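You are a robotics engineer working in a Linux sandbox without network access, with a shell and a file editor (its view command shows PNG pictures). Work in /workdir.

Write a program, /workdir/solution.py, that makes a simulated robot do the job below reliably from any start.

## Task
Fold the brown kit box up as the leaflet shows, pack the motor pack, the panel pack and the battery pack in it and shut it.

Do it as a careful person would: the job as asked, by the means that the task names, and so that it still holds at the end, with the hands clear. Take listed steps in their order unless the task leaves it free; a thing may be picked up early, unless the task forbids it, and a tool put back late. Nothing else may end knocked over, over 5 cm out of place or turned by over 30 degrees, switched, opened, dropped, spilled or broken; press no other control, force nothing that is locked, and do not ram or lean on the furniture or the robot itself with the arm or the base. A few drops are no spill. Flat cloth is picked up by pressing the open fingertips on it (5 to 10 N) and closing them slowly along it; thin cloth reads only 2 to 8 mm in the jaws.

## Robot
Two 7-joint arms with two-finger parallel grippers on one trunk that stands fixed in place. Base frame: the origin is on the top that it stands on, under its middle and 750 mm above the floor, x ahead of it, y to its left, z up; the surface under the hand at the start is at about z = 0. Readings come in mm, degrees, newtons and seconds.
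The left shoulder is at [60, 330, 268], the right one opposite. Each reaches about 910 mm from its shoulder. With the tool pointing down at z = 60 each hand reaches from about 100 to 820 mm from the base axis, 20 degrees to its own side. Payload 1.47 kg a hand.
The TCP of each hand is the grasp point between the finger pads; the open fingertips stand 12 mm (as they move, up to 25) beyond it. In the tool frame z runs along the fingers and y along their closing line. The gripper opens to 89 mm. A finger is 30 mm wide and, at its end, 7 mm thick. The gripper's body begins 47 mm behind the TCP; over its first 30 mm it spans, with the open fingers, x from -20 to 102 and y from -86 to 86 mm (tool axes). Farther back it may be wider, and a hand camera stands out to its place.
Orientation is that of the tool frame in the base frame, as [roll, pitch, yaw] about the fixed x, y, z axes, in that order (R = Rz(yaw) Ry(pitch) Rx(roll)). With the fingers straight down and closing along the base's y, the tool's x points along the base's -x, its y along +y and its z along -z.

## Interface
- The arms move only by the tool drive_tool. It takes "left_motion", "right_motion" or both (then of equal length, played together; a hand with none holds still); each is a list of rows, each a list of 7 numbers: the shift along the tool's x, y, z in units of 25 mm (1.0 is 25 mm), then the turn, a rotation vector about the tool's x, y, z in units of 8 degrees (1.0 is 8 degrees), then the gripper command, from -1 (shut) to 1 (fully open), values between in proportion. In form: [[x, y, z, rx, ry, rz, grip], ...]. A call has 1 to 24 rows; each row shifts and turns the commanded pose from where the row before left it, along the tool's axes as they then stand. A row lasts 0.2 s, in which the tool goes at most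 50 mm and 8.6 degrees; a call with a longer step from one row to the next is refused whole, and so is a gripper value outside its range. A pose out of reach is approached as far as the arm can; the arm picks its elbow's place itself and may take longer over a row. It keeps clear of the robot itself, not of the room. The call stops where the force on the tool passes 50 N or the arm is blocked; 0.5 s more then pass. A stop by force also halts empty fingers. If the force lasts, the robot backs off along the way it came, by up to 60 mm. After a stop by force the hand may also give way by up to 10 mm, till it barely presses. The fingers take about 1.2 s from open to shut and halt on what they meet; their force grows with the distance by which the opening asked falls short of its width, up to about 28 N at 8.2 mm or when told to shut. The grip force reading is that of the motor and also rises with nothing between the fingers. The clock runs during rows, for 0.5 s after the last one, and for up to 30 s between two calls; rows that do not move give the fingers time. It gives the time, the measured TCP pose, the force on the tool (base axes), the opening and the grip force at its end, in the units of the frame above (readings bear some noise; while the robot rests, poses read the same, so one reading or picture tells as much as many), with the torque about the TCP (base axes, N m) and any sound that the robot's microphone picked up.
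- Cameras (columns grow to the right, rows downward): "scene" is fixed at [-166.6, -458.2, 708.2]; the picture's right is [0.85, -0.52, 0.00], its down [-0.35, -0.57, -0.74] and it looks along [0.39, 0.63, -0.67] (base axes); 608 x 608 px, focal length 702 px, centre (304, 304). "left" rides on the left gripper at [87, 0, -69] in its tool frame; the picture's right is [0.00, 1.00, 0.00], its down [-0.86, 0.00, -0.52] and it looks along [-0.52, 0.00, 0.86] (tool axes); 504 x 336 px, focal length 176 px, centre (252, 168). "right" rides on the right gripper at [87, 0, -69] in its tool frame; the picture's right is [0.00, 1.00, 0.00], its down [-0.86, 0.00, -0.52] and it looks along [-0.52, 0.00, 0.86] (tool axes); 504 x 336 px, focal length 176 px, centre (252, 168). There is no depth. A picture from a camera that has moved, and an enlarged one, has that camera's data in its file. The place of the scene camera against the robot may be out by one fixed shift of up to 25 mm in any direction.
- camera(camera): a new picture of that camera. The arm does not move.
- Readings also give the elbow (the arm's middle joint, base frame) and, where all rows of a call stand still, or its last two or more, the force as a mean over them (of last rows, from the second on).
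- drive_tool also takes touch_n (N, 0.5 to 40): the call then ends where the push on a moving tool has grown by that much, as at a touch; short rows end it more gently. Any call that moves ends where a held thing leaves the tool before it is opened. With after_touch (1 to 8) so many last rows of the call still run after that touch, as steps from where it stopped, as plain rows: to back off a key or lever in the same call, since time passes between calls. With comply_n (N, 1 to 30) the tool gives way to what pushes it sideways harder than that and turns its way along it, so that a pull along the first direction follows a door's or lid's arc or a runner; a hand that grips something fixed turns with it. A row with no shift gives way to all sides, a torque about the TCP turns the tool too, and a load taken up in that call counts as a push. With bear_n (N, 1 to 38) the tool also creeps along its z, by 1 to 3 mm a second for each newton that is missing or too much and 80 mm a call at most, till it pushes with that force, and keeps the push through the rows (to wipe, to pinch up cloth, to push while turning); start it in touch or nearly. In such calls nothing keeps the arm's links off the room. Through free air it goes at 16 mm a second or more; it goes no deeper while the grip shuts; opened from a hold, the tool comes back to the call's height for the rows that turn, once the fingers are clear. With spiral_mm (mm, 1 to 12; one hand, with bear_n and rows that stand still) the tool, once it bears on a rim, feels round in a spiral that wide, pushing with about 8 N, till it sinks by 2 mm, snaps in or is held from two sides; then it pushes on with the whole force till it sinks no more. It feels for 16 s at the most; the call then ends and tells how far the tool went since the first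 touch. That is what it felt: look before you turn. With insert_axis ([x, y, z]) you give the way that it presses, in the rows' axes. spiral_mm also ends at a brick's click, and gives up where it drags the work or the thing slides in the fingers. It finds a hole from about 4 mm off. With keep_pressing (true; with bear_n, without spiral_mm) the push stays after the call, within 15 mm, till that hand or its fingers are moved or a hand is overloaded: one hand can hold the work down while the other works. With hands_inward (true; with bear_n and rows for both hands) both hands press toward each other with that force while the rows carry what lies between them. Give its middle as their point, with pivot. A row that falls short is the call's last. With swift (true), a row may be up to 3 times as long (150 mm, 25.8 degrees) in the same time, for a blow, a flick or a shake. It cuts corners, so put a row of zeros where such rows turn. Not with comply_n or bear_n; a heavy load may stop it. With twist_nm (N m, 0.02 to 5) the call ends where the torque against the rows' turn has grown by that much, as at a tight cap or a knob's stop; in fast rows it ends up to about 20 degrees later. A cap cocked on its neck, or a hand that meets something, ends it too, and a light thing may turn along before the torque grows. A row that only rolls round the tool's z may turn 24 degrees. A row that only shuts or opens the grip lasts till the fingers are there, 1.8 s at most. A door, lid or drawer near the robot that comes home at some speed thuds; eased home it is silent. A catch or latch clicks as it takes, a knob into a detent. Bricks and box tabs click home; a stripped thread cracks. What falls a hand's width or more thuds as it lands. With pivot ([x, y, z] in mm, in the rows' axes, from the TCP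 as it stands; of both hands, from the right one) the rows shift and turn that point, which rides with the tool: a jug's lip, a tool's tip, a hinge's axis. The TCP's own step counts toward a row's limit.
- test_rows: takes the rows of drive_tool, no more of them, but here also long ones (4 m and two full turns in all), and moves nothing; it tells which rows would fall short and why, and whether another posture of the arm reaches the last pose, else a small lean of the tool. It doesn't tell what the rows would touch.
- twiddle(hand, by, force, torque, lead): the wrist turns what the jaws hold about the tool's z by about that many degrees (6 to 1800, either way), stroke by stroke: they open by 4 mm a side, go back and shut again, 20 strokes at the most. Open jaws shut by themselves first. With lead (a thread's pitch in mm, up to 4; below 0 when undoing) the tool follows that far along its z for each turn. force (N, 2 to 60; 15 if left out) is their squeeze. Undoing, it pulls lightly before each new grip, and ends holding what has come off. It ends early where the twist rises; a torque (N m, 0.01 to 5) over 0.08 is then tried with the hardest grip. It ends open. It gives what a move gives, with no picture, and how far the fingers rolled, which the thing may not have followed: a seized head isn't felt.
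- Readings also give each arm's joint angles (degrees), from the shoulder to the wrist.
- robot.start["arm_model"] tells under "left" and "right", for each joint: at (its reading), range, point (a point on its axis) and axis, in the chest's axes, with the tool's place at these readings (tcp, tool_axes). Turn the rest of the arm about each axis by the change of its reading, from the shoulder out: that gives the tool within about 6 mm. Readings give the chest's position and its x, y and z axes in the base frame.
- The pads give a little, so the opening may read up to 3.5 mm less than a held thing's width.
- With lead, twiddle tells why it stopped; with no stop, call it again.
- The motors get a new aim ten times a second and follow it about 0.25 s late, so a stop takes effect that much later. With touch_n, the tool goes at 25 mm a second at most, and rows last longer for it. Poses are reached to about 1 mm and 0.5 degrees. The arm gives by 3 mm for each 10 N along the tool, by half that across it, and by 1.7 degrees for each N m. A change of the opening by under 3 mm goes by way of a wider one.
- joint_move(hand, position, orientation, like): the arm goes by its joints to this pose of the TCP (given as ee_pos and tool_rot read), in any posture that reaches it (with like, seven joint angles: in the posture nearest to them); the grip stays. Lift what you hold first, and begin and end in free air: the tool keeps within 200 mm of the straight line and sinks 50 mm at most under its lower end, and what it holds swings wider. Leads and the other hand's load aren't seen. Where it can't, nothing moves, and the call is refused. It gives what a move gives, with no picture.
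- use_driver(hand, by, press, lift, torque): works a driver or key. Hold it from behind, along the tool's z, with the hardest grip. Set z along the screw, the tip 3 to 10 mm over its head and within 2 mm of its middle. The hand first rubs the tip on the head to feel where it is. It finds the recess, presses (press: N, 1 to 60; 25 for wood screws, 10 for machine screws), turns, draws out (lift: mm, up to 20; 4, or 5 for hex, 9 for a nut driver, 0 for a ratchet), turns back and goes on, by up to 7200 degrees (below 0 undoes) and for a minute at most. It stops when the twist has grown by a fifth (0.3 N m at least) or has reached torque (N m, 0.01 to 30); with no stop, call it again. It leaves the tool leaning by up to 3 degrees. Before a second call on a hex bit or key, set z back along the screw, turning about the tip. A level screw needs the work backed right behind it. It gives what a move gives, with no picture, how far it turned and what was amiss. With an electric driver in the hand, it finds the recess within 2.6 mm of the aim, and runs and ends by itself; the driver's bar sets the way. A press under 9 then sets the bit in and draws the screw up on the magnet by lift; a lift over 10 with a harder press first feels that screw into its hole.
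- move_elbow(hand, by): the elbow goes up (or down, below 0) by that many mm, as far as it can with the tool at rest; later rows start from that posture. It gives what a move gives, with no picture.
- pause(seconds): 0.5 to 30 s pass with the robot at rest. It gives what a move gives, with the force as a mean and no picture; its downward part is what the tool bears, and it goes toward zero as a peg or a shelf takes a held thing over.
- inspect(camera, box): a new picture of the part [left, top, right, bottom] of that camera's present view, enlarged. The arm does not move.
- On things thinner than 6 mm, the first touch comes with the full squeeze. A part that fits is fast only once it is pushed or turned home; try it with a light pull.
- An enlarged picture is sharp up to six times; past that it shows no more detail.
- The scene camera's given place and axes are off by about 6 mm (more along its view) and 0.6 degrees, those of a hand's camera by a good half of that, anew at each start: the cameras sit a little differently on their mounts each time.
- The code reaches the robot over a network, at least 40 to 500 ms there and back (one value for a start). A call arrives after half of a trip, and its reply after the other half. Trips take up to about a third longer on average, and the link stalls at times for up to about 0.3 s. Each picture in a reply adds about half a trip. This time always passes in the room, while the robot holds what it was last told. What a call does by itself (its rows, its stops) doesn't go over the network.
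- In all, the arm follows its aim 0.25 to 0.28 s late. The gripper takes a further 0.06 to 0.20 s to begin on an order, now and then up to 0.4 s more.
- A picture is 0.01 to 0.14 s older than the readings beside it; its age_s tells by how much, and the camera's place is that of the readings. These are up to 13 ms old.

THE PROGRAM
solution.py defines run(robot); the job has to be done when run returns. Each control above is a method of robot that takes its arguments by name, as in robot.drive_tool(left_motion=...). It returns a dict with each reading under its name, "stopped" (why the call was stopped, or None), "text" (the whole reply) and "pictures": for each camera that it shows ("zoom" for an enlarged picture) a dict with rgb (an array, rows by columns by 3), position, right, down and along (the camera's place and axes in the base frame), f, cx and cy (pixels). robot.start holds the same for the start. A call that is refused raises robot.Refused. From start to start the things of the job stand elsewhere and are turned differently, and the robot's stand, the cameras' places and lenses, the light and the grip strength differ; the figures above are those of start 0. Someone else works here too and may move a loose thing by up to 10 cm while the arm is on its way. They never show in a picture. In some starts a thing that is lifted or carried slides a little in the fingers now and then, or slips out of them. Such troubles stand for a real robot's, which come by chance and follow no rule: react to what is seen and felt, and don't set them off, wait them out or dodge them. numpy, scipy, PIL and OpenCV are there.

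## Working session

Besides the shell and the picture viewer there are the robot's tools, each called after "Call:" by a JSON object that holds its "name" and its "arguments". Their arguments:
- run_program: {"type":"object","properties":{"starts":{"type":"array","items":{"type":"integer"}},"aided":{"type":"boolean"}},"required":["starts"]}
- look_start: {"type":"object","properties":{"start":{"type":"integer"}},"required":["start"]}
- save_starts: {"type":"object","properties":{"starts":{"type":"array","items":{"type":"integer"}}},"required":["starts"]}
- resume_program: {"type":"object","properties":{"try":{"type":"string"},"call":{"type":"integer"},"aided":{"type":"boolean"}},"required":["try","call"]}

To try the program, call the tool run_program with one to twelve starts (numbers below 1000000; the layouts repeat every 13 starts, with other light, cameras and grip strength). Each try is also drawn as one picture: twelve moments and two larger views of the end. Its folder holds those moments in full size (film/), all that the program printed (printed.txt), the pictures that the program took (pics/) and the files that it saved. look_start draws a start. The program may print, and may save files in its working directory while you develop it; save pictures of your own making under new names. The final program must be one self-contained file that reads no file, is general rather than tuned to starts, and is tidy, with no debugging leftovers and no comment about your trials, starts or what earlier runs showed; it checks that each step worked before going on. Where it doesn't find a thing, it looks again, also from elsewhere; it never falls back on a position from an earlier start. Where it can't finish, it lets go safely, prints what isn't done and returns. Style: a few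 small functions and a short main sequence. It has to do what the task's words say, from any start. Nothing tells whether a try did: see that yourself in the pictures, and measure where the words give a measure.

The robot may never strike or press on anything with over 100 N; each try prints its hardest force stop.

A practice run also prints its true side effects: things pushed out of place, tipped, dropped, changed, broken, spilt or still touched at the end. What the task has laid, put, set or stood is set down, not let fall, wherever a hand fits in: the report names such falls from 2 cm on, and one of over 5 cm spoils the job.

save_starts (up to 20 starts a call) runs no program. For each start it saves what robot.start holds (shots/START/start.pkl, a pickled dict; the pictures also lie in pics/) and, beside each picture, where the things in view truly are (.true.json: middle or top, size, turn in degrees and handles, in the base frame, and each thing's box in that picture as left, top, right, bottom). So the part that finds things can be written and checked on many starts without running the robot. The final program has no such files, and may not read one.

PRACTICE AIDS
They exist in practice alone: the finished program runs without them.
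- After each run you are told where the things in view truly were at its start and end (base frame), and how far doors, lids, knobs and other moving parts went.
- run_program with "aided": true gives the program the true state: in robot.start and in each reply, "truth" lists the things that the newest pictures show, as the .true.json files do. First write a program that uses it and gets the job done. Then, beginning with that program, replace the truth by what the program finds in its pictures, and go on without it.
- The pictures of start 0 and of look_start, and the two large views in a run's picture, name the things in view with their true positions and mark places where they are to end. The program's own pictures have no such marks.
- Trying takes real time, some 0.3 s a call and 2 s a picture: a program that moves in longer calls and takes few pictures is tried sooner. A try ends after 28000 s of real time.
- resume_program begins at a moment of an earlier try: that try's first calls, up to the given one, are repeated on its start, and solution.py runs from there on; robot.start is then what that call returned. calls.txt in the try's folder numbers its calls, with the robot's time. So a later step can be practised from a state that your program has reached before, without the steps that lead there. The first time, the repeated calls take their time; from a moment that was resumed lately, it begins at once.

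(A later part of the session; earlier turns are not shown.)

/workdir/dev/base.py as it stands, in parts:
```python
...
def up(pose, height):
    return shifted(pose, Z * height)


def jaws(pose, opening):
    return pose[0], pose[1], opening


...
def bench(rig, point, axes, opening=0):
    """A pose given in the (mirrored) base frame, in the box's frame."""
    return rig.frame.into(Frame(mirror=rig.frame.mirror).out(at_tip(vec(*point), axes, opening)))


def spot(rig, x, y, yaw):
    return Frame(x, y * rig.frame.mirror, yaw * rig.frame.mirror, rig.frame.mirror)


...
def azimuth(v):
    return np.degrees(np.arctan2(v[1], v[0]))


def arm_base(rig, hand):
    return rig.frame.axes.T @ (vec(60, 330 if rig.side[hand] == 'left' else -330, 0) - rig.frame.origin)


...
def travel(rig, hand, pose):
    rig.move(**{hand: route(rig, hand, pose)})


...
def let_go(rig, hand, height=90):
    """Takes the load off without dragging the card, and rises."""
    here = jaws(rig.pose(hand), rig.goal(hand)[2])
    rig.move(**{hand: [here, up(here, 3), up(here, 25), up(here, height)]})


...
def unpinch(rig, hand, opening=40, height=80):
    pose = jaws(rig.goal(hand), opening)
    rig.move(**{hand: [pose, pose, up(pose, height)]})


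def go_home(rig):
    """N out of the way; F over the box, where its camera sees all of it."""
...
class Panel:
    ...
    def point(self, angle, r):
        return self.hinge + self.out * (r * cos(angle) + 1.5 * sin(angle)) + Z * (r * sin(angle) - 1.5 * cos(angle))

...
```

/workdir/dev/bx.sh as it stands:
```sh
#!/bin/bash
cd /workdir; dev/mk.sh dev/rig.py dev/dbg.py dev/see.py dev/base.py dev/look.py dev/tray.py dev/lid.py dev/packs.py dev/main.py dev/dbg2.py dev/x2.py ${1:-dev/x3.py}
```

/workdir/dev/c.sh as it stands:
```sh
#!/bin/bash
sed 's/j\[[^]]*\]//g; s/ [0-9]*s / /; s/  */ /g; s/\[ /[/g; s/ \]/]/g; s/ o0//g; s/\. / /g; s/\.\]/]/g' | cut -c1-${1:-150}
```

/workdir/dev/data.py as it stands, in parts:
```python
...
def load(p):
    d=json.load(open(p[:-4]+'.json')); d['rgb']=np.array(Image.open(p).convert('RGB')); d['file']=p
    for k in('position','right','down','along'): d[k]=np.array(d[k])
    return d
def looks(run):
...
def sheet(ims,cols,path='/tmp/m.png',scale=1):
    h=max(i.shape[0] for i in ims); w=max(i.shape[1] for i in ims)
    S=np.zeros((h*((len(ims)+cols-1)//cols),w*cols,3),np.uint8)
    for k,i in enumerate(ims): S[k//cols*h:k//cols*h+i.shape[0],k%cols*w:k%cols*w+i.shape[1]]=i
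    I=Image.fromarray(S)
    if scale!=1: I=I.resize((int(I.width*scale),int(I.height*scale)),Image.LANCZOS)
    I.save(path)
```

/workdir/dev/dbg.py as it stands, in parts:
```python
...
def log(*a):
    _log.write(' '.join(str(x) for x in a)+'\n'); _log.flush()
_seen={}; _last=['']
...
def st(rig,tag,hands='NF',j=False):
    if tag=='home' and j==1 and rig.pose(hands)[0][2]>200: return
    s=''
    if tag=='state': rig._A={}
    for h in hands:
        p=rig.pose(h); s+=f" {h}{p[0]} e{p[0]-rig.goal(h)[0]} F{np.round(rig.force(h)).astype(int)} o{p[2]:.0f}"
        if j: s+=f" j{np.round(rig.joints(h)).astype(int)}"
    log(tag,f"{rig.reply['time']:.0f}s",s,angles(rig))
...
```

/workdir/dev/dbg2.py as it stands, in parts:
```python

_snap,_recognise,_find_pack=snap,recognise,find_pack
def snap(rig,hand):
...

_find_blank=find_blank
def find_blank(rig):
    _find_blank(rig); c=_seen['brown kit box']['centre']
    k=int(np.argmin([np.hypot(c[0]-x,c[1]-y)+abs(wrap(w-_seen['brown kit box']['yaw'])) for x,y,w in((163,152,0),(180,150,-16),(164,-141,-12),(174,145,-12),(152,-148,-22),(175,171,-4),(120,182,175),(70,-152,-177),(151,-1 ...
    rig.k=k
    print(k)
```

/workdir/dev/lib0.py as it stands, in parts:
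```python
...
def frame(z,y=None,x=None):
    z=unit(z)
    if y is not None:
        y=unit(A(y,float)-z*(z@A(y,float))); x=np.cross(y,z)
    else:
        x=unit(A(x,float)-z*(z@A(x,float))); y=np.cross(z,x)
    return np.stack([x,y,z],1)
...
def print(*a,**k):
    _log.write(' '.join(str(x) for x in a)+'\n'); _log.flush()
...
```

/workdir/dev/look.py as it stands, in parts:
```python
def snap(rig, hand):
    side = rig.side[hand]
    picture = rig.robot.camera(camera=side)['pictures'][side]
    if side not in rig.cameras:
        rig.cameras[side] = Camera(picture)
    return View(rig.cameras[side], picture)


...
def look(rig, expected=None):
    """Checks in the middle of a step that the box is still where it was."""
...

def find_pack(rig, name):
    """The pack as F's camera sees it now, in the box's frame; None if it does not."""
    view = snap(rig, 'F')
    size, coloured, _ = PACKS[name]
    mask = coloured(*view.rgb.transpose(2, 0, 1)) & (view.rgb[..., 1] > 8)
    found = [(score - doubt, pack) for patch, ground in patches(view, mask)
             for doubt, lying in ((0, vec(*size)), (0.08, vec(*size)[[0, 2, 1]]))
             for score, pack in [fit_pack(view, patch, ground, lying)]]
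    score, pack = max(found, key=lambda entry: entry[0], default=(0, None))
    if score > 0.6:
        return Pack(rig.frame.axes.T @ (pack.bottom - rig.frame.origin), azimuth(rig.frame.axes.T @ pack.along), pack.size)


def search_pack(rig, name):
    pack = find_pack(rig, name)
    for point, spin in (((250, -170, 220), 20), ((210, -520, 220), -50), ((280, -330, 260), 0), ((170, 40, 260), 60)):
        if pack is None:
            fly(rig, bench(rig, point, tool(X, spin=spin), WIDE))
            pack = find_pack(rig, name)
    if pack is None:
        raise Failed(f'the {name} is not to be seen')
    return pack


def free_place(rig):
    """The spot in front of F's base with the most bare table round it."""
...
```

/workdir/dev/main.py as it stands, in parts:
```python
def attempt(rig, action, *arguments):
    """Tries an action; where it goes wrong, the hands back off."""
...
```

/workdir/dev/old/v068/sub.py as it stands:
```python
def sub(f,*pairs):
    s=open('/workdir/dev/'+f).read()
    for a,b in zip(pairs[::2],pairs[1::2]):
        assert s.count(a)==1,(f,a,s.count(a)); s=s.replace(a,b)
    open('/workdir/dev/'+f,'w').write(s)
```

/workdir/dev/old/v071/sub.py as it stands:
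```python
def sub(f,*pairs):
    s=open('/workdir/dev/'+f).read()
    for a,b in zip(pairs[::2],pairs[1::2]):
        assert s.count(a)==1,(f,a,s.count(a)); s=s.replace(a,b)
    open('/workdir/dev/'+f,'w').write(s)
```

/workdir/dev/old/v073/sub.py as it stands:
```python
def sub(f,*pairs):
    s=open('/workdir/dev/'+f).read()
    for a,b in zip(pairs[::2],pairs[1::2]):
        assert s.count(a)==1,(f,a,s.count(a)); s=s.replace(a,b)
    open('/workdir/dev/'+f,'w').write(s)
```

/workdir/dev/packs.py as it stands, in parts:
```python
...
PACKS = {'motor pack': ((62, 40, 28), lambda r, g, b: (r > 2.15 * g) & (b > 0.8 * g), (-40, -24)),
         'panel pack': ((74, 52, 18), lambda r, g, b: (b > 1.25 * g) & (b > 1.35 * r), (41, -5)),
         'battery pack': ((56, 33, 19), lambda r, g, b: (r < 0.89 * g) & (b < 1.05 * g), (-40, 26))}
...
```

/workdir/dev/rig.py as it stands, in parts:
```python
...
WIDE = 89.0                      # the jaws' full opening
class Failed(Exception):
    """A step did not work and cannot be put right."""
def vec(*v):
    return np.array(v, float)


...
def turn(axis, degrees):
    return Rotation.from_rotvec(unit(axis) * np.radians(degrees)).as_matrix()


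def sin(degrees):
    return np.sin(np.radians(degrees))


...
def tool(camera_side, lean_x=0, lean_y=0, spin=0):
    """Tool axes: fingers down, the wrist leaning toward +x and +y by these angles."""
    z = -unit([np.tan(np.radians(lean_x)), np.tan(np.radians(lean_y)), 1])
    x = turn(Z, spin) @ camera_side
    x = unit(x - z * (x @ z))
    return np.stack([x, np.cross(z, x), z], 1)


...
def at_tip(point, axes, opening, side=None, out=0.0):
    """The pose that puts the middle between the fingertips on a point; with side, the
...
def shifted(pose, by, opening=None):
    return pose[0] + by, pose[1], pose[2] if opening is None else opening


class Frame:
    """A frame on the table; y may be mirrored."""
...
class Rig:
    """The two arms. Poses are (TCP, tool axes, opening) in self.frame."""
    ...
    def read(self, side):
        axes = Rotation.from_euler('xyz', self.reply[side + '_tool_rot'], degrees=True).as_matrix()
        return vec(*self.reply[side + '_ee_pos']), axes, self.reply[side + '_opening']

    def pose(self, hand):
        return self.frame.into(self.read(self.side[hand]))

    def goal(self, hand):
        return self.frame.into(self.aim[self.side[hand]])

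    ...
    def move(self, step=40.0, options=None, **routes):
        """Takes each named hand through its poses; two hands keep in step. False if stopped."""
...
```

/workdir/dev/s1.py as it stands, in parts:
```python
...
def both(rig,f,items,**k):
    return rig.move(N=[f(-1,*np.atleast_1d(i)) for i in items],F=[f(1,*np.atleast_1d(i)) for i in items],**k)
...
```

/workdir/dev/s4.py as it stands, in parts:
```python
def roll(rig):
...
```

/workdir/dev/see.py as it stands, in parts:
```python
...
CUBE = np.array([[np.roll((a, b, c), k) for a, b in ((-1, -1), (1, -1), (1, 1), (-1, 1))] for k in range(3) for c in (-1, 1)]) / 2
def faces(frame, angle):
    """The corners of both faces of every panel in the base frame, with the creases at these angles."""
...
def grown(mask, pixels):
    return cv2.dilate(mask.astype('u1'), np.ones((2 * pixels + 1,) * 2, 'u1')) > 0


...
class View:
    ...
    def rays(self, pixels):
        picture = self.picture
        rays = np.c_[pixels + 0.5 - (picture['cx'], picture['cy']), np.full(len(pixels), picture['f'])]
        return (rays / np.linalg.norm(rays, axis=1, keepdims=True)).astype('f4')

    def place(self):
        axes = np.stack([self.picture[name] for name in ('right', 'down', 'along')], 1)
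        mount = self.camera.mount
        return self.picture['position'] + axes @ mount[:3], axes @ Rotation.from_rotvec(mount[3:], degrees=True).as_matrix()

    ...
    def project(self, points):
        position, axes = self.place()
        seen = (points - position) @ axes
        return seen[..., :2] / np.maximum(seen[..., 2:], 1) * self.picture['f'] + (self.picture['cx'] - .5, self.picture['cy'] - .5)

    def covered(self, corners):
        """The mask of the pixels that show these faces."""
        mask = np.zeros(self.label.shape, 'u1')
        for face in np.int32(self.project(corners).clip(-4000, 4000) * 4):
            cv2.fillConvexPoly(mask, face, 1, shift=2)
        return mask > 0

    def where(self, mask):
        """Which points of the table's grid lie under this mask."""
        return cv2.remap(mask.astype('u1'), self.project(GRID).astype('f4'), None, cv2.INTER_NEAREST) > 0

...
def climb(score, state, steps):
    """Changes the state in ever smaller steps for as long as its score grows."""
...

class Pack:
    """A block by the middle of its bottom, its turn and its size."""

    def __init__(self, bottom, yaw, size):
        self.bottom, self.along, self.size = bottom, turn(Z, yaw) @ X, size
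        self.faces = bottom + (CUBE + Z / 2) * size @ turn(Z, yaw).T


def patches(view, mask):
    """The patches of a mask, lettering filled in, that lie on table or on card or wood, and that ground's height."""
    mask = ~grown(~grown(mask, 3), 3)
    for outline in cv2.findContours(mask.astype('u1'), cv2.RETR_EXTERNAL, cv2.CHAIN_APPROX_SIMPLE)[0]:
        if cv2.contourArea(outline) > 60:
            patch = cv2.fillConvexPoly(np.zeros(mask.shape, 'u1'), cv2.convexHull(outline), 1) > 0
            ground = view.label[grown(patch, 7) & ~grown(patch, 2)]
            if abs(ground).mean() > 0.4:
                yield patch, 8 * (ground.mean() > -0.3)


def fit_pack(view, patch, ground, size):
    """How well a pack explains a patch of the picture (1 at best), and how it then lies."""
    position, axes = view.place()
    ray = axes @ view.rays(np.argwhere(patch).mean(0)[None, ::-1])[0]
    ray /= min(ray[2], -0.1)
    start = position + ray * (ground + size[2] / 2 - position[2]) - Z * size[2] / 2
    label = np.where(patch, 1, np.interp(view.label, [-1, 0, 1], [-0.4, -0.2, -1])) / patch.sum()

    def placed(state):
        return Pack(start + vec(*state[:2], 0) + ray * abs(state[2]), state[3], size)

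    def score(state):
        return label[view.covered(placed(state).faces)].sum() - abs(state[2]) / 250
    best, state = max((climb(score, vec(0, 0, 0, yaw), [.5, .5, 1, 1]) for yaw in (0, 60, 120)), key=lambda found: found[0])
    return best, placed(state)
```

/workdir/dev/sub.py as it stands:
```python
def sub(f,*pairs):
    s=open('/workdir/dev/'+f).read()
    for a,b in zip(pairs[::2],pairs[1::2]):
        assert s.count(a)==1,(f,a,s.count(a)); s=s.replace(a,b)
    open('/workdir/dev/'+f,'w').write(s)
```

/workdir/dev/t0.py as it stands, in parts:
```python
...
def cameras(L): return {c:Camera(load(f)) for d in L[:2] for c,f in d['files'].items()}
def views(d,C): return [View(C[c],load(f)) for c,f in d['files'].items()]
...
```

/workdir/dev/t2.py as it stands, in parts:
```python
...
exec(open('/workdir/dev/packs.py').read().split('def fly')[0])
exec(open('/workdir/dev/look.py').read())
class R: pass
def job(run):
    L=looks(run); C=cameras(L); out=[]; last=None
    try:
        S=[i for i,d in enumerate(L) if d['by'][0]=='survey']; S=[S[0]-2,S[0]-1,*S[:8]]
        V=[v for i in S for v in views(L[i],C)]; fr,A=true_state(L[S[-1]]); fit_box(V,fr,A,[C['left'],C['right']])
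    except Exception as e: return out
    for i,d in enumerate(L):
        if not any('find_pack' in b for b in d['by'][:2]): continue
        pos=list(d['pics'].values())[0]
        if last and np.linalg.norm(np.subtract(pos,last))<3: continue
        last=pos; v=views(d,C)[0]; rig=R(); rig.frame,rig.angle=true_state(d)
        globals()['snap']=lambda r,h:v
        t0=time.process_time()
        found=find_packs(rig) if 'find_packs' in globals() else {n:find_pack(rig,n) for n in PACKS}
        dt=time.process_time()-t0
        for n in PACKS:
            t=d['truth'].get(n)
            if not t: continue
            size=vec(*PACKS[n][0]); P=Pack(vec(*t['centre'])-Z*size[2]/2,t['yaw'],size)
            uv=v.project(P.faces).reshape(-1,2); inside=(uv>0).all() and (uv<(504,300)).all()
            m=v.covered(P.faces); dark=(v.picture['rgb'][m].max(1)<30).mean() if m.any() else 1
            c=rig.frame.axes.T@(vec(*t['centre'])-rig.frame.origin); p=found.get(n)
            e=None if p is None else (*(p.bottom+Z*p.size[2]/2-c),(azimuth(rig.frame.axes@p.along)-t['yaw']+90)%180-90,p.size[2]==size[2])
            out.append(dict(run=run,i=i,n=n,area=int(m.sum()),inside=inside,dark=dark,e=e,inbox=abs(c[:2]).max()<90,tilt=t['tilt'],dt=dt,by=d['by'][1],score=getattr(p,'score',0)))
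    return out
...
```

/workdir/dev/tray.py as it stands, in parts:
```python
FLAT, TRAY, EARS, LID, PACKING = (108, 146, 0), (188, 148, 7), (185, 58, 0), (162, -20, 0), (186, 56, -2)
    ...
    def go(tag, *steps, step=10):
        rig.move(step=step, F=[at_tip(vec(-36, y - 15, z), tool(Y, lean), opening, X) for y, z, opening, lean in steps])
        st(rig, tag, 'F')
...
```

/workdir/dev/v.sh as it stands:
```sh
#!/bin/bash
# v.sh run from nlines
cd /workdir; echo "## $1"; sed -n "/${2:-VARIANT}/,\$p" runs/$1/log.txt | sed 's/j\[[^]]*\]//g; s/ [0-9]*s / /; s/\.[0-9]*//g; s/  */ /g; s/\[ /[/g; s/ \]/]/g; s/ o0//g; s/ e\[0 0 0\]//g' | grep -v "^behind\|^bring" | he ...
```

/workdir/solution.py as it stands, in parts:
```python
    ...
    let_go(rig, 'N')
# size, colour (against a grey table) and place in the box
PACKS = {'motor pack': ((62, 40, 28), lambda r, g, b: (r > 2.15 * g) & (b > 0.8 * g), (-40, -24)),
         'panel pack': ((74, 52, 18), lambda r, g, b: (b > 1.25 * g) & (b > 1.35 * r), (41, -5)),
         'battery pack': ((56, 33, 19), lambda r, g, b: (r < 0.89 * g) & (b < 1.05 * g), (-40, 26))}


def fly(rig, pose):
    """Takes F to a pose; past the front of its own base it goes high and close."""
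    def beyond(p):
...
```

```bash
cd /workdir; cat > /tmp/a.py <<'E'
exec(open('/workdir/dev/t0.py').read())
exec(open('/workdir/dev/packs.py').read().split('def fly')[0])
L=looks('073_start106'); C=cameras(L); ims=[]
D=[d for d in L if 'search_pack' in d['by'][:3]][-5:]
for d in D:
    v=views(d,C)[0]; t=d['truth']['battery pack']; P=Pack(vec(*t['centre'])-Z*9.5,t['yaw'],vec(56,33,19)); u=v.project(P.bottom).astype(int)
    if not(20<u[0]<484 and 20<u[1]<316): continue
    r,g,b=v.rgb.transpose(2,0,1); m=PACKS['battery pack'][1](r,g,b)&(g>8)
    sl=np.s_[max(0,u[1]-40):u[1]+40,max(0,u[0]-40):u[0]+40]
    im=v.picture['rgb'][sl]; ims+=[cv2.resize(im,None,fx=4,fy=4,interpolation=0),cv2.resize(np.dstack([m[sl]*255,(v.label[sl]>0)*120,(v.label[sl]<0)*120]).astype('u1'),None,fx=4,fy=4,interpolation=0)]
    c=v.covered(P.faces); x=v.rgb[c]; x=x[np.argsort(x[:,1])]
    print(len(x),C[list(d['files'])[0]].green,[(round(k[1]),round(k[0]/k[1],2),round(k[2]/k[1],2)) for k in x[::len(x)//9]], 'table g',np.median(g[v.label<0]))
sheet(ims,4)
E
python3 /tmp/a.py
```

```text
706 [0.7 1.  0.9] [(39, np.float32(1.2), np.float32(0.68)), (47, np.float32(0.86), np.float32(0.78)), (63, np.float32(0.8), np.float32(0.75)), (83, np.float32(0.78), np.float32(0.82)), (102, np.float32(0.84), np.float32(0.86)), (115, np.float32(0.85), np.float32(0.88)), (123, np.float32(1.53), np.float32(0.86)), (130, np.float32(1.0), np.float32(0.84)), (139, np.float32(1.06), np.float32(0.96)), (182, np.float32(1.19), np.float32(1.03))] table g 100.1133
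770 [0.7 1.  0.9] [(54, np.float32(1.0), np.float32(0.86)), (106, np.float32(0.82), np.float32(0.93)), (121, np.float32(0.98), np.float32(0.92)), (132, np.float32(1.02), np.float32(0.98)), (140, np.float32(1.02), np.float32(0.97)), (148, np.float32(1.06), np.float32(0.98)), (155, np.float32(1.22), np.float32(1.04)), (162, np.float32(1.17), np.float32(0.84)), (176, np.float32(1.2), np.float32(1.04)), (207, np.float32(1.29), np.float32(1.07))] table g 99.61002
626 [0.7 1.  0.9] [(40, np.float32(0.92), np.float32(0.75)), (55, np.float32(0.8), np.float32(0.78)), (83, np.float32(0.7), np.float32(0.88)), (101, np.float32(0.73), np.float32(0.89)), (109, np.float32(0.89), np.float32(0.86)), (116, np.float32(1.02), np.float32(0.94)), (122, np.float32(0.97), np.float32(0.83)), (129, np.float32(1.03), np.float32(0.92)), (140, np.float32(1.51), np.float32(0.88)), (172, np.float32(1.19), np.float32(1.03))] table g 100.05623
279 [0.7 1.  0.9] [(11, np.float32(1.27), np.float32(1.06)), (27, np.float32(1.31), np.float32(1.1)), (28, np.float32(1.32), np.float32(1.1)), (30, np.float32(1.32), np.float32(1.09)), (31, np.float32(1.29), np.float32(1.08)), (32, np.float32(1.3), np.float32(1.07)), (33, np.float32(1.28), np.float32(1.1)), (33, np.float32(1.3), np.float32(1.09)), (34, np.float32(1.29), np.float32(1.1))] table g 97.5549
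```

View /tmp/m.png

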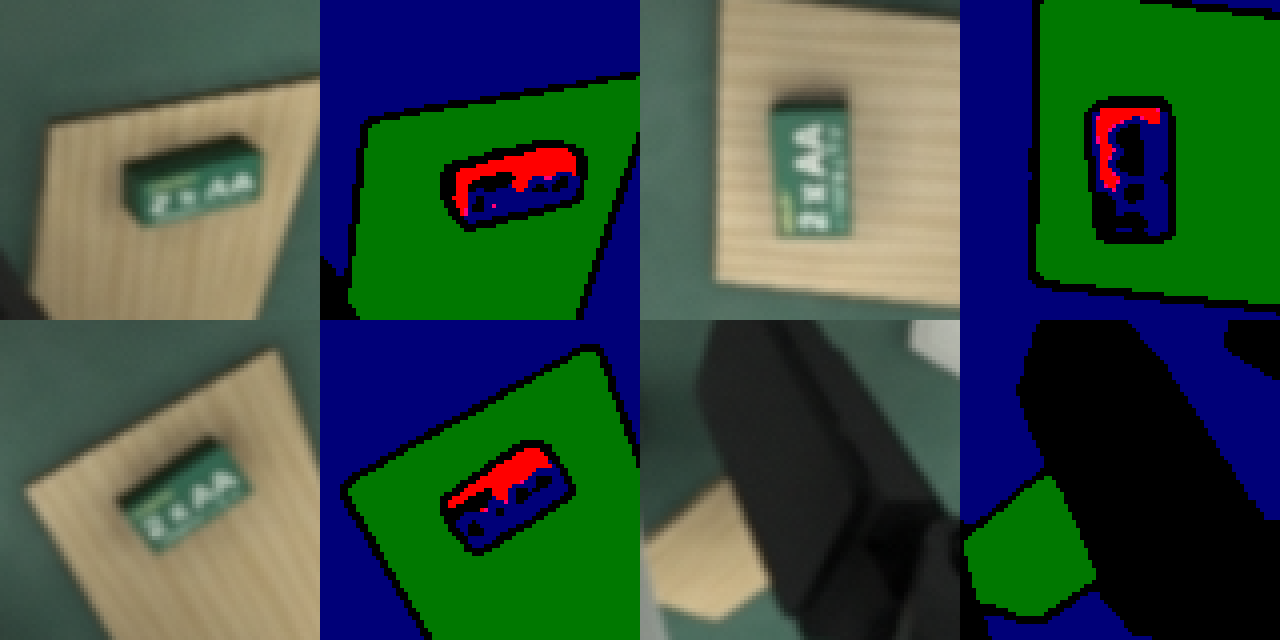

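```bash
cd /workdir; python3 - <<'E'
exec(open('dev/sub.py').read())
s=open('dev/see.py').read()
s=s[:s.index('class Pack:')]+'''class Pack:
    """A block by the middle of its bottom, its turn and its size as it lies."""

    def __init__(self, bottom, yaw, size):
        self.bottom, self.yaw, self.axes, self.size = bottom, yaw, turn(Z, yaw), size
        self.faces = bottom + (CUBE + Z / 2) * size @ self.axes.T


def patches(view, coloured):
    """The patches of a colour, white lettering included, and whether each lies on the bare table."""
    r, g, b = view.rgb.transpose(2, 0, 1)
    mask = coloured(r, g, b) & (g > 8)
    seeds = grown(~grown(~mask, 1), 11)
    mask |= seeds & (b > 0.95 * g) & (g > 1.15 * np.percentile(g[view.label < 0], 75))
    mask = ~grown(~grown(mask, 3), 3)
    for outline in cv2.findContours(mask.astype('u1'), cv2.RETR_EXTERNAL, cv2.CHAIN_APPROX_SIMPLE)[0]:
        if cv2.contourArea(outline) > 60:
            patch = cv2.fillConvexPoly(np.zeros(mask.shape, 'u1'), cv2.convexHull(outline), 1) > 0
            ground = view.label[grown(patch, 7) & ~grown(patch, 2)]
            if abs(ground).mean() > 0.4:
                yield patch, ground.mean() < -0.3


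def fit_pack(view, patch, ground, size):
    """How well a pack explains a patch of the picture (1 at best), and how it then lies."""
    position, axes = view.place()
    ray = axes @ view.rays(np.argwhere(patch).mean(0)[None, ::-1])[0]
    ray /= min(ray[2], -0.1)
    start = position + ray * (ground + size[2] / 2 - position[2]) - Z * size[2] / 2
    label = np.where(patch, 1, np.interp(view.label, [-1, 0, 1], [-0.4, -0.2, -1])) / patch.sum()

    def placed(state):
        return Pack(start + vec(*state[:2], 0) + ray * abs(state[2]), state[3], size)

    def score(state):
        return label[view.covered(placed(state).faces)].sum() - abs(state[2]) / 250
    best, state = max((climb(score, vec(0, 0, 0, yaw), [.5, .5, 1, 1]) for yaw in (0, 60, 120)), key=lambda found: found[0])
    return best, placed(state)
'''
open('dev/see.py','w').write(s)
s=open('dev/look.py').read()
a=s.index('def find_pack('); b=s.index('def search_pack')
s=s[:a]+'''def find_packs(rig, names=PACKS):
    """Those of these packs that F's camera sees now, in the box's frame; each may lie flat, on its side or on end."""
    view, packs = snap(rig, 'F'), {}
    floor = view.covered(faces(rig.frame, rig.angle)[:1])
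    for name in names:
        size, coloured, _ = PACKS[name]
        found = [(score - doubt, pack) for patch, on_table in patches(view, coloured)
                 for doubt, order in ((0, [0, 1, 2]), (0.08, [0, 2, 1]), (0.12, [1, 2, 0]))
                 for score, pack in [fit_pack(view, patch, 3 if floor[patch].mean() > 0.5 else 0 if on_table else 8, vec(*size)[order])]]
        score, pack = max(found, key=lambda entry: entry[0], default=(0, None))
        if score > 0.55:
            packs[name] = Pack(rig.frame.axes.T @ (pack.bottom - rig.frame.origin), azimuth(rig.frame.axes.T @ pack.axes[:, 0]), pack.size)
            packs[name].score = score
    return packs


'''+s[b:]
open('dev/look.py','w').write(s)
sub('t2.py',"azimuth(rig.frame.axes@p.along)","azimuth(rig.frame.axes@p.axes[:,0])")
E
time python3 dev/t2.py
```

```text
1764 t 0.31
motor 0 600 48 found 46 xy [ 5.  19.2 48.1] z [ 0.  0. 45.] yaw [ 3.  65.5 89. ] side 0
motor 0 1500 106 found 106 xy [2.9 5.9 9.3] z [ 0.  0. 24.] yaw [ 1.  2. 10.] side 0
motor 1 300 4 found 0
motor 1 600 101 found 97 xy [ 2.4  6.5 17.1] z [0. 0. 9.] yaw [2. 4. 7.] side 0
motor 1 1500 91 found 82 xy [2.9 5.9 7.6] z [0. 0. 5.] yaw [ 1.  2. 14.] side 0
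panel 0 600 78 found 78 xy [ 4.9 11.2 26.4] z [ 0.  0. 17.] yaw [ 1.   5.3 66. ] side 1
panel 0 1500 225 found 225 xy [ 3.2  6.2 16.4] z [ 0.  0. 18.] yaw [ 1.  3. 63.] side 0
panel 1 300 1 found 0
panel 1 600 9 found 9 xy [3.1 6.  8.6] z [0. 0. 1.] yaw [ 2.   6.8 10. ] side 0
panel 1 1500 75 found 75 xy [ 2.3  5.8 15.3] z [0. 0. 2.] yaw [0. 2. 3.] side 0
batte 0 100 1 found 0
batte 0 300 34 found 29 xy [ 3.6 27.4 38.2] z [-0.5 -0.5  9.5] yaw [ 3.  14.4 19. ] side 6
batte 0 600 102 found 102 xy [ 4.3  9.5 16.5] z [-0.5 -0.5  7.5] yaw [ 2.  7. 88.] side 0
batte 0 1500 257 found 257 xy [ 3.   5.8 15.9] z [-0.5 -0.5 11.5] yaw [ 1.  4. 19.] side 0
batte 1 600 14 found 14 xy [2.6 4.7 5.8] z [-0.5 -0.5 -0.5] yaw [1. 2. 2.] side 0
batte 1 1500 19 found 19 xy [2.7 4.2 5.4] z [-0.5 -0.5 -0.5] yaw [1. 2. 3.] side 0
false [('start58', 107, 'mot', 42), ('start60', 99, 'mot', 55), ('start71', 111, 'bat', 37), ('start75', 117, 'mot', 52), ('start79', 112, 'mot', 32), ('start84', 103, 'mot', 44), ('start86', 95, 'mot', 41), ('start88', 114, 'mot', 48), ('start105', 62, 'pan', 35), ('start105', 95, 'pan', 34), ('start106', 105, 'mot', 48), ('start110', 109, 'bat', 32), ('start110', 117, 'bat', 38), ('start112', 72, 'mot', 39), ('start112', 105, 'mot', 38), ('start114', 112, 'mot', 36)]
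real	1m43.811s
user	3m24.359s
sys	0m0.376s
```

```bash
cd /workdir; python3 - <<'E'
exec(open('dev/sub.py').read())
sub('t2.py',"score=getattr(p,'score',0))","score=getattr(p,'score',0),cam=rig.frame.axes.T@(v.picture['position']-vec(*t['centre'])),yaw=azimuth(rig.frame.axes.T@turn(Z,t['yaw'])@X),by2=d['by'][:3])")
E
python3 dev/t2.py >/dev/null; cat > /tmp/b.py <<'E'
import pickle,numpy as np
np.set_printoptions(precision=1,suppress=True,linewidth=200)
O=pickle.load(open('/tmp/o.pkl','rb'))
for n in('motor','panel','batte'):
  for box in(0,1):
    for lo,hi in((0,155),(155,230)):
        S=[o for o in O if o['n'][:5]==n and o['inbox']==box and not o['tilt'] and 60<np.hypot(*o['cam'][:2])<115 and lo<o['cam'][2]<hi and o['inside']]
        E=[]
        for o in S:
            if o['e']:
                u=o['cam'][:2]/np.hypot(*o['cam'][:2]); e=np.array(o['e'][:2]); E.append((e@u,e@(-u[1],u[0]),o['e'][2],o['e'][3],o['score']*10))
        if S: E=np.array(E).reshape(-1,5); print(n,box,lo,len(S),len(E),*([] if not len(E) else ['mean',E.mean(0),'sd',E.std(0),'max',abs(E).max(0),'minscore',E[:,4].min().round(1)]))
print([(o['run'][4:],o['i'],o['cam'].round(),round(o['dark'],2)) for o in O if o['n'][:5]=='motor' and o['inbox'] and o['area']>1500 and not o['e'] and o['inside']][:10])
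E
python3 /tmp/b.py
```

```text
motor 0 0 47 47 mean [ 1.2 -1.9  0.3  0.   9.6] sd [2.7 1.5 0.8 1.1 0.2] max [7.6 5.1 4.  3.  9.8] minscore 8.9
motor 0 155 50 50 mean [ 1.1 -1.9  0.8 -0.2  9.4] sd [2.6 1.6 3.6 1.5 0.5] max [ 9.   4.9 24.   7.   9.8] minscore 7.3
motor 1 155 56 56 mean [ 0.6 -2.3  0.8  0.4  9.7] sd [2.1 1.8 1.3 0.8 0.1] max [5.2 7.3 5.  2.  9.9] minscore 9.4
panel 0 0 60 60 mean [ 1.3 -1.4  0.7  0.3  9.7] sd [2.2 2.  1.3 1.1 0.2] max [5.9 5.5 5.  3.  9.9] minscore 8.9
panel 0 155 54 54 mean [ 2.  -1.4  2.1  0.3  9.5] sd [2.5 2.1 3.7 1.4 0.4] max [ 9.4  5.8 18.   5.   9.9] minscore 8.2
panel 1 155 34 34 mean [-1.7 -1.5  0.  -0.3  9.7] sd [3.7 1.4 0.  0.9 0.1] max [15.3  4.5  0.   2.   9.9] minscore 9.2
batte 0 0 48 48 mean [ 1.2 -1.4 -0.4  0.1  9.4] sd [2.7 1.7 0.6 0.9 0.3] max [9.1 5.  3.5 2.  9.8] minscore 8.0
batte 0 155 34 34 mean [ 1.2 -1.5 -0.4 -0.5  9.3] sd [2.2 1.6 0.3 1.7 0.4] max [5.2 4.2 1.5 5.  9.7] minscore 7.7
batte 1 155 25 25 mean [ 0.8 -2.  -0.5  0.   9.4] sd [2.1 1.4 0.  1.2 0.2] max [5.1 4.3 0.5 3.  9.7] minscore 8.8
[('start60', 108, array([ 157., -196.,  172.]), np.float64(0.0)), ('start69', 125, array([ 243., -382.,  175.]), np.float64(0.0)), ('start86', 105, array([ 160., -204.,  169.]), np.float64(0.0)), ('start88', 113, array([ 130., -166.,  169.]), np.float64(0.0)), ('start104', 113, array([168.,  29., 168.]), np.float64(0.14)), ('start104', 121, array([171.,  30., 168.]), np.float64(0.18)), ('start104', 130, array([172.,  28., 168.]), np.float64(0.19)), ('start112', 114, array([ 168., -214.,  165.]), np.float64(0.0)), ('start112', 122, array([ 158., -208.,  171.]), np.float64(0.0)), ('start112', 130, array([ 157., -204.,  170.]), np.float64(0.0))]
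```

```bash
cd /workdir; cat > dev/packs.py <<'E'
def fly(rig, pose):
    """Takes F to a pose; past the front of its own base it keeps close to that base."""
    def beyond(p):
        return (rig.frame.axes @ (p[0] - arm_base(rig, 'F')))[1] * rig.frame.mirror < 0
    here = jaws(rig.goal('F'), pose[2])
    if beyond(pose) != beyond(here):
        rig.move(F=[up(here, max(0, 160 - here[0][2]))])
        travel(rig, 'F', jaws(bench(rig, (280, -330, 150), tool(X)), pose[2]))
        travel(rig, 'F', up(pose, max(0, 140 - pose[0][2])))
    travel(rig, 'F', pose)


def grip_for(rig, pack, place):
    """The poses that grip a pack across its width and set it down, leaning so far that the arm has room in both."""
    base = arm_base(rig, 'F')
    along = pack.axes[:, 0] * np.sign(pack.axes[:, 0] @ (pack.bottom - base))
    ends = (pack.bottom, along), (place, X)
    lean = next((a for a in range(0, 26, 2) if all(np.hypot(*(point + way * 248 * sin(a) - base)[:2]) > 235 for point, way in ends)), 26)
    low = max(4 + 15 * sin(lean), pack.size[2] - 15)
    return [at_tip(point + Z * low, turn(Z, azimuth(way)) @ tool(X, lean), pack.size[1]) for point, way in ends]


def room(pack, around, spare):
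    """How far the pack stays from the points around it, and how far fingers that are `spare` mm wider than it."""
    x, y, z = ((around - pack.bottom) @ pack.axes).T
    over_tips = z - max(4, pack.size[2] - 15)
    reach = (pack.size[1] + spare) / 2 + np.interp(over_tips, [38, 45, 60], [9, 15, 32])
    return (np.max([abs(x) - pack.size[0] / 2, abs(y) - pack.size[1] / 2, 99 * (z < 4) - 50], 0).min(),
            np.max([abs(x) - 15, abs(y) - reach, 99 * (over_tips < 0) - 50], 0).min())


def close_look(rig, name, place):
    """Stops over a pack till it is seen to lie still. Gives it, and points on the edges of the box and the other packs."""
    pack = search_pack(rig, name)
    for height in (100, 62, 62, 62):
        fly(rig, jaws(up(grip_for(rig, pack, place)[0], height), WIDE))
        others = find_packs(rig)
        before, pack = pack, others.pop(name, None)
        if pack is None:
            raise Failed(f'the {name} is gone')
        if height < 100 and np.linalg.norm(pack.bottom - before.bottom) < 5:
            break
    shapes = [faces(Frame(), rig.angle), *[other.faces for other in others.values()]]
    return pack, np.concatenate([np.linspace(corners, np.roll(corners, 1, 1), 30).reshape(-1, 3) for corners in shapes])


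def nudge(rig, pack, around):
    """Slides a pack, by the fingertips on its top, to where it can be gripped; one that stands tall topples."""
    def merit(way):
        (half, _), (whole, fingers) = [room(Pack(pack.bottom + way * t, pack.yaw, pack.size), around, 22) for t in (0.5, 1)]
        return 2 * min(half, whole, 0) + min(fingers, 4) - np.linalg.norm(way) / 10
    if pack.size[2] > TALL:
        ways = [pack.axes[:, 1] * far for far in (35, -35)]
    else:
        ways = [turn(Z, a) @ pack.axes[:, 1] * far for a in range(0, 360, 30) for far in (15, 25, 35)]
    top = at_tip(pack.bottom + Z * pack.size[2], grip_for(rig, pack, pack.bottom)[0][1], 0)
    log('nudge', max(ways, key=merit), max(map(merit, ways)))
    rig.move(F=[jaws(rig.goal('F'), 0)] * 4 + [up(top, 40)])
    if not rig.move(options={'touch_n': 2}, F=[up(top, 4 - pack.size[2])]):
        st(rig, 'on top', 'F')
        rig.move(step=4, options={'bear_n': 5}, F=[shifted(rig.goal('F'), max(ways, key=merit))])
    st(rig, 'nudged', 'F')
    let_go(rig, 'F', 100)


def set_down(rig, pose):
    """Lowers the pack that F holds till it touches, and lets it go."""
    rig.move(F=[jaws(up(pose, 24), 0)])
    rig.move(options={'touch_n': 3}, F=[jaws(up(pose, -12), 0)])
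    st(rig, 'down', 'F')
    if rig.pose('F')[2] < 10:
        raise Failed('the pack has slipped')
    rig.carrying = False
    unpinch(rig, 'F', rig.pose('F')[2] + 8, 110)


def move_pack(rig, name, place):
    """Takes a pack to a place, or else shifts it to where the fingers have room for that."""
    pack, around = close_look(rig, name, place)
    spare = max(spare * (room(pack, around, spare)[1] > 1) for spare in (26, 18, 12))
    log(name, 'spare', spare, 'room', np.round(room(pack, around, 26)))
    missed, rig.missed = rig.missed, None
    if not spare or pack.size[2] > TALL or missed is not None and np.linalg.norm(pack.bottom - missed) < 10:
        return nudge(rig, pack, around)
    grip, there = grip_for(rig, pack, place)
    rig.missed = pack.bottom
    rig.move(F=[jaws(rig.goal('F'), pack.size[1] + spare)] * 3)
    if not rig.move(options={'touch_n': 4}, F=[jaws(grip, pack.size[1] + spare)]) and rig.pose('F')[0][2] > grip[0][2] + 7:
        raise Failed(f'the fingers landed on something beside the {name}')
    rig.move(F=[jaws(rig.goal('F'), 0)] * 3)
    st(rig, 'gripped', 'F', 1)
    if abs(rig.pose('F')[2] - pack.size[1]) > 5:
        raise Failed(f'the jaws missed the {name}')
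    rig.missed, rig.carrying = None, True
    over, there_over = [jaws(up(pose, max(20, 70 - point[2])), 0) for pose, point in ((grip, pack.bottom), (there, place))]
    rig.move(F=[over])
    try:
        fly(rig, there_over)
        look(rig)
    except Failed:
        if rig.pose('F')[2] > 10:
            fly(rig, over)
            set_down(rig, grip)
        raise
    set_down(rig, there)
    rig.placed[name] = place


def in_the_way(rig, name):
    """Whether a pack lies where the box is to go for its lid."""
    pack = find_packs(rig, [name]).get(name)
    if pack is None:
        return False
    corners = (pack.faces.reshape(-1, 3) @ rig.frame.axes.T + rig.frame.origin - spot(rig, *LID).origin) * vec(1, rig.frame.mirror, 1)
    return ((abs(corners[:, 0]) < 108) & (corners[:, 1] > -81)).any()
E
cat > /tmp/n.txt <<'E'
E
grep -n "free_place\|in the way" runs/073*/log.txt runs/068*/log.txt runs/070*/log.txt | head; dev/v.sh 068_start75 'in the way' 22 | dev/c.sh 130
```

```text
runs/073_start112/log.txt:132:in the way battery pack
runs/073_start114/log.txt:132:in the way motor pack
runs/068_start75/log.txt:127:in the way motor pack
runs/068_start75/log.txt:142:in the way motor pack
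runs/070_start86/log.txt:122:in the way battery pack
runs/070_start88/log.txt:126:in the way motor pack
## 068_start75
in the way motor pack
 pack motor pack [-32 -125 8] (0, npfloat64(28)) err[-4 5 0] 0 tilt 0
 pack motor pack [-29 -129 8] (0, npfloat64(28)) err[-0 1 0] 0 tilt 0
 pack motor pack [-29 -129 8] (0, npfloat64(28)) err[-0 1 0] 0 tilt 0
motor pack lean 18
gripped F[-21 -129 44] F[0 1 0] o39 box[-1 -2 2] -0
 ! 272 heard: thud
 ! 272 stopped in row 7 (left hand): the held thing left the tool
TROUBLE clear_the_way stopped in row 7 (left hand): the held thing left the tool; the commanded pose is now the measured one
at N[103 273 343] F[-1 -1 0] o89 F[84 -271 222] F[0 0 0] box[-1 -2 2] -0
 see look_round True err[0 1] -0 moved [0 -0] 
AGAIN clear_the_way
state fbe=91 ffe=90 fs=90 fw=90 iw=98 nbe=92 nfe=90 ns=89 wt=82 box[-1 -2 2] -0
 pack motor pack [16 -151 8] (16, npfloat64(28)) err[0 -2 0] 0 tilt 0
in the way motor pack
 pack motor pack [16 -148 8] (-162, npfloat64(28)) err[-0 1 0] -2 tilt 0
 pack motor pack [16 -148 8] (16, npfloat64(28)) err[0 1 0] 0 tilt 0
 pack motor pack [17 -148 8] (16, npfloat64(28)) err[1 1 0] 0 tilt 0
motor pack lean 18
gripped F[24 -146 43] F[0 0 1] o39 box[-1 -2 2] -0
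 see look True err[0 1] 0 moved [0 -0] 
over F[41 -414 49] F[1 0 0] o39 box[-1 -2 2] 0
```

```bash
cd /workdir; python3 - <<'E'
exec(open('dev/sub.py').read())
s=open('dev/packs.py').read()
a=s.index('def close_look'); b=s.index('def nudge'); c=s.index('def move_pack')
s=s[:a]+'''def close_look(rig, name, place):
    """Stops over a pack till it is seen to lie still. Gives it, and points on the edges of the box and the other packs."""
    pack, height = search_pack(rig, name), 100
    for _ in range(7):
        fly(rig, jaws(up(grip_for(rig, pack, place)[0], height), WIDE))
        others = find_packs(rig)
        before, pack = pack, others.pop(name, None) or search_pack(rig, name)
        moved = np.linalg.norm(pack.bottom - before.bottom)
        if moved < 6 and height < 100:
            shapes = [faces(Frame(), rig.angle), *[other.faces for other in others.values()]]
            return pack, np.concatenate([np.linspace(corners, np.roll(corners, 1, 1), 30).reshape(-1, 3) for corners in shapes])
        height = 62 if moved < 30 else 100
    raise Failed(f'it is not clear where the {name} lies')


'''+s[b:c]+'''def transfer(rig, pack, spare, place):
    """Grips a pack with the jaws `spare` mm wider than it, and sets it down at a place; or back, if the box has moved."""
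    grip, there = grip_for(rig, pack, place)
    width = pack.size[1]
    rig.move(F=[jaws(rig.goal('F'), width + spare)] * 3)
    if not rig.move(options={'touch_n': 4}, F=[jaws(grip, width + spare)]) and rig.pose('F')[0][2] > grip[0][2] + 7:
        raise Failed('the fingers landed on something')
    rig.move(F=[jaws(rig.goal('F'), 0)] * 3)
    st(rig, 'gripped', 'F', 1)
    if abs(rig.pose('F')[2] - width) > 5:
        raise Failed('the jaws missed the pack')
    over, over_there = [jaws(up(pose, max(25, 70 - point[2])), 0) for pose, point in ((grip, pack.bottom), (there, place))]
    rig.carrying = True
    rig.move(F=[over])
    try:
        fly(rig, over_there)
        look(rig)
    except Failed:
        if rig.pose('F')[2] > width - 5:
            fly(rig, over)
            set_down(rig, grip)
        raise
    set_down(rig, there)


def move_pack(rig, name, place):
    """Takes a pack to a place. It is shifted first if it stands tall, has no room beside it or was missed where it lies."""
    missed = np.inf
    for _ in range(9):
        pack, around = close_look(rig, name, place)
        spare = max(spare * (room(pack, around, spare)[1] > 1) for spare in (26, 18, 12))
        log(name, 'spare', spare, 'room', np.round(room(pack, around, 26)))
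        if not spare or pack.size[2] > TALL or np.linalg.norm(pack.bottom - missed) < 10:
            missed = np.inf
            attempt(rig, nudge, pack, around)
        elif attempt(rig, transfer, pack, spare, place):
            return
        else:
            missed = pack.bottom
            look_round(rig)
    raise Failed(f'the {name} is not to be gripped')


def clear_the_way(rig):
    """Sets aside any pack that lies where the box is to go for its lid."""
    def in_the_way(pack):
        corners = (pack.faces.reshape(-1, 3) @ rig.frame.axes.T + rig.frame.origin - spot(rig, *LID).origin) * vec(1, rig.frame.mirror, 1)
        return ((abs(corners[:, 0]) < 108) & (corners[:, 1] > -81)).any()
    for name in [name for name, pack in find_packs(rig).items() if in_the_way(pack)]:
        log('in the way', name)
        move_pack(rig, name, free_place(rig))


def unpacked(rig):
    """Looks into the box, and gives the packs that do not lie in their places."""
    fly(rig, at_tip(vec(-35, 0, 125), tool(X), WIDE))
    packs = find_packs(rig)
    return [name for name, (size, _, place) in PACKS.items() if name not in packs
            or (abs(packs[name].faces - vec(*place, 0)) > vec(size[0] / 2 + 10, size[1] / 2 + 12, TALL + 3)).any()]


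def pack_box(rig):
    for _ in range(6):
        if not (left := unpacked(rig)):
            return
        move_pack(rig, left[0], vec(*PACKS[left[0]][2], 3))
    raise Failed('the packs do not lie right')
'''
open('dev/packs.py','w').write(s)
sub('see.py','class Pack:','''# size, colour (against a grey table) and place in the box
PACKS = {'motor pack': ((62, 40, 28), lambda r, g, b: (r > 2.15 * g) & (b > 0.8 * g), (-42, -26)),
         'panel pack': ((74, 52, 18), lambda r, g, b: (b > 1.25 * g) & (b > 1.35 * r), (37, -12)),
         'battery pack': ((56, 33, 19), lambda r, g, b: (r < 0.89 * g) & (b < 1.05 * g), (-40, 27))}
TALL = 45                        # a pack that stands taller than this does not fit under the lid


class Pack:''')
sub('look.py','''    pack = find_pack(rig, name)
    for point''','''    pack = find_packs(rig, [name]).get(name)
    for point''','''            pack = find_pack(rig, name)
''','''            pack = find_packs(rig, [name]).get(name)
''')
sub('t2.py',"exec(open('/workdir/dev/packs.py').read().split('def fly')[0])\n","")
s=open('dev/dbg2.py').read()
a=s.index('def find_pack('); b=s.index('_find_blank=')
s=s[:a]+'''def find_packs(rig,names=PACKS):
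    P=_find_packs(rig,names); s=''
    for name,p in P.items():
        s+=f" | {name[:3]} {np.round(p.bottom).astype(int)} y{p.yaw:.0f} h{p.size[2]:.0f} s{p.score:.2f}"
        if name in _seen:
            t=_seen[name]; c=rig.frame.axes.T@(vec(*t['centre'])-rig.frame.origin)
            s+=f" err{np.round(p.bottom+Z*p.size[2]/2-c).astype(int)} {(azimuth(rig.frame.axes@p.axes[:,0])-t['yaw']+90)%180-90:.0f}"+(f" tilt{t['tilt']}" if t['tilt'] else '')
    log('  packs',s); return P

'''+s[b:]
s=s.replace("_find_pack=snap,recognise,find_pack","_find_packs=snap,recognise,find_packs")
open('dev/dbg2.py','w').write(s)
E
cat > dev/drop.py <<'E'

_fly,_transfer=fly,transfer
def transfer(rig,pack,spare,place):
    if not hasattr(rig,'drops'): rig.drops={}; rig.rng=np.random.default_rng(int(abs(rig.robot.start['left_ee_pos'][0])*100))
    k=int(pack.size.prod()); rig.drop=rig.angle['back wall']>18 and rig.drops.get(k,0)<2; rig.key=k
    _transfer(rig,pack,spare,place)
def fly(rig,pose):
    if not(rig.carrying and rig.drop): return _fly(rig,pose)
    rig.drop=False; rig.drops[rig.key]=rig.drops.get(rig.key,0)+1; u=rig.rng.uniform
    p=vec(u(-55,55),u(-110,25),pose[0][2]+u(0,40)); R=turn(Y,u(-12,12))@turn(X,u(-12,12))@turn(Z,u(-15,50))@pose[1]
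    _fly(rig,(p,R,0)); rig.carrying=False; log('DROP',p)
    rig.move(F=[(p+Y*5,R,89),(p+Y*10,R,89),(p+Y*15,R,89),(p+Y*15,R,0),*[(p+Y*15,R,0)]*5])
    raise Failed('let fall on purpose')
E
cat > dev/x3.py <<'E'
def look_round(rig,expected=None): go_home(rig)
def run(robot):
    rig=Rig(robot); find_blank(rig)
    rig.frame=spot(rig,*PACKING); rig.angle['floor']=0
    log(unpacked(rig))
    move_pack(rig,'motor pack',vec(-42,-26,3)); log(unpacked(rig))
    p,around=close_look(rig,'battery pack',vec(-40,27,3)); nudge(rig,p,around)
    move_pack(rig,'battery pack',vec(-40,27,3)); log(unpacked(rig))
E
dev/bx.sh
```

```text
(no output)
```

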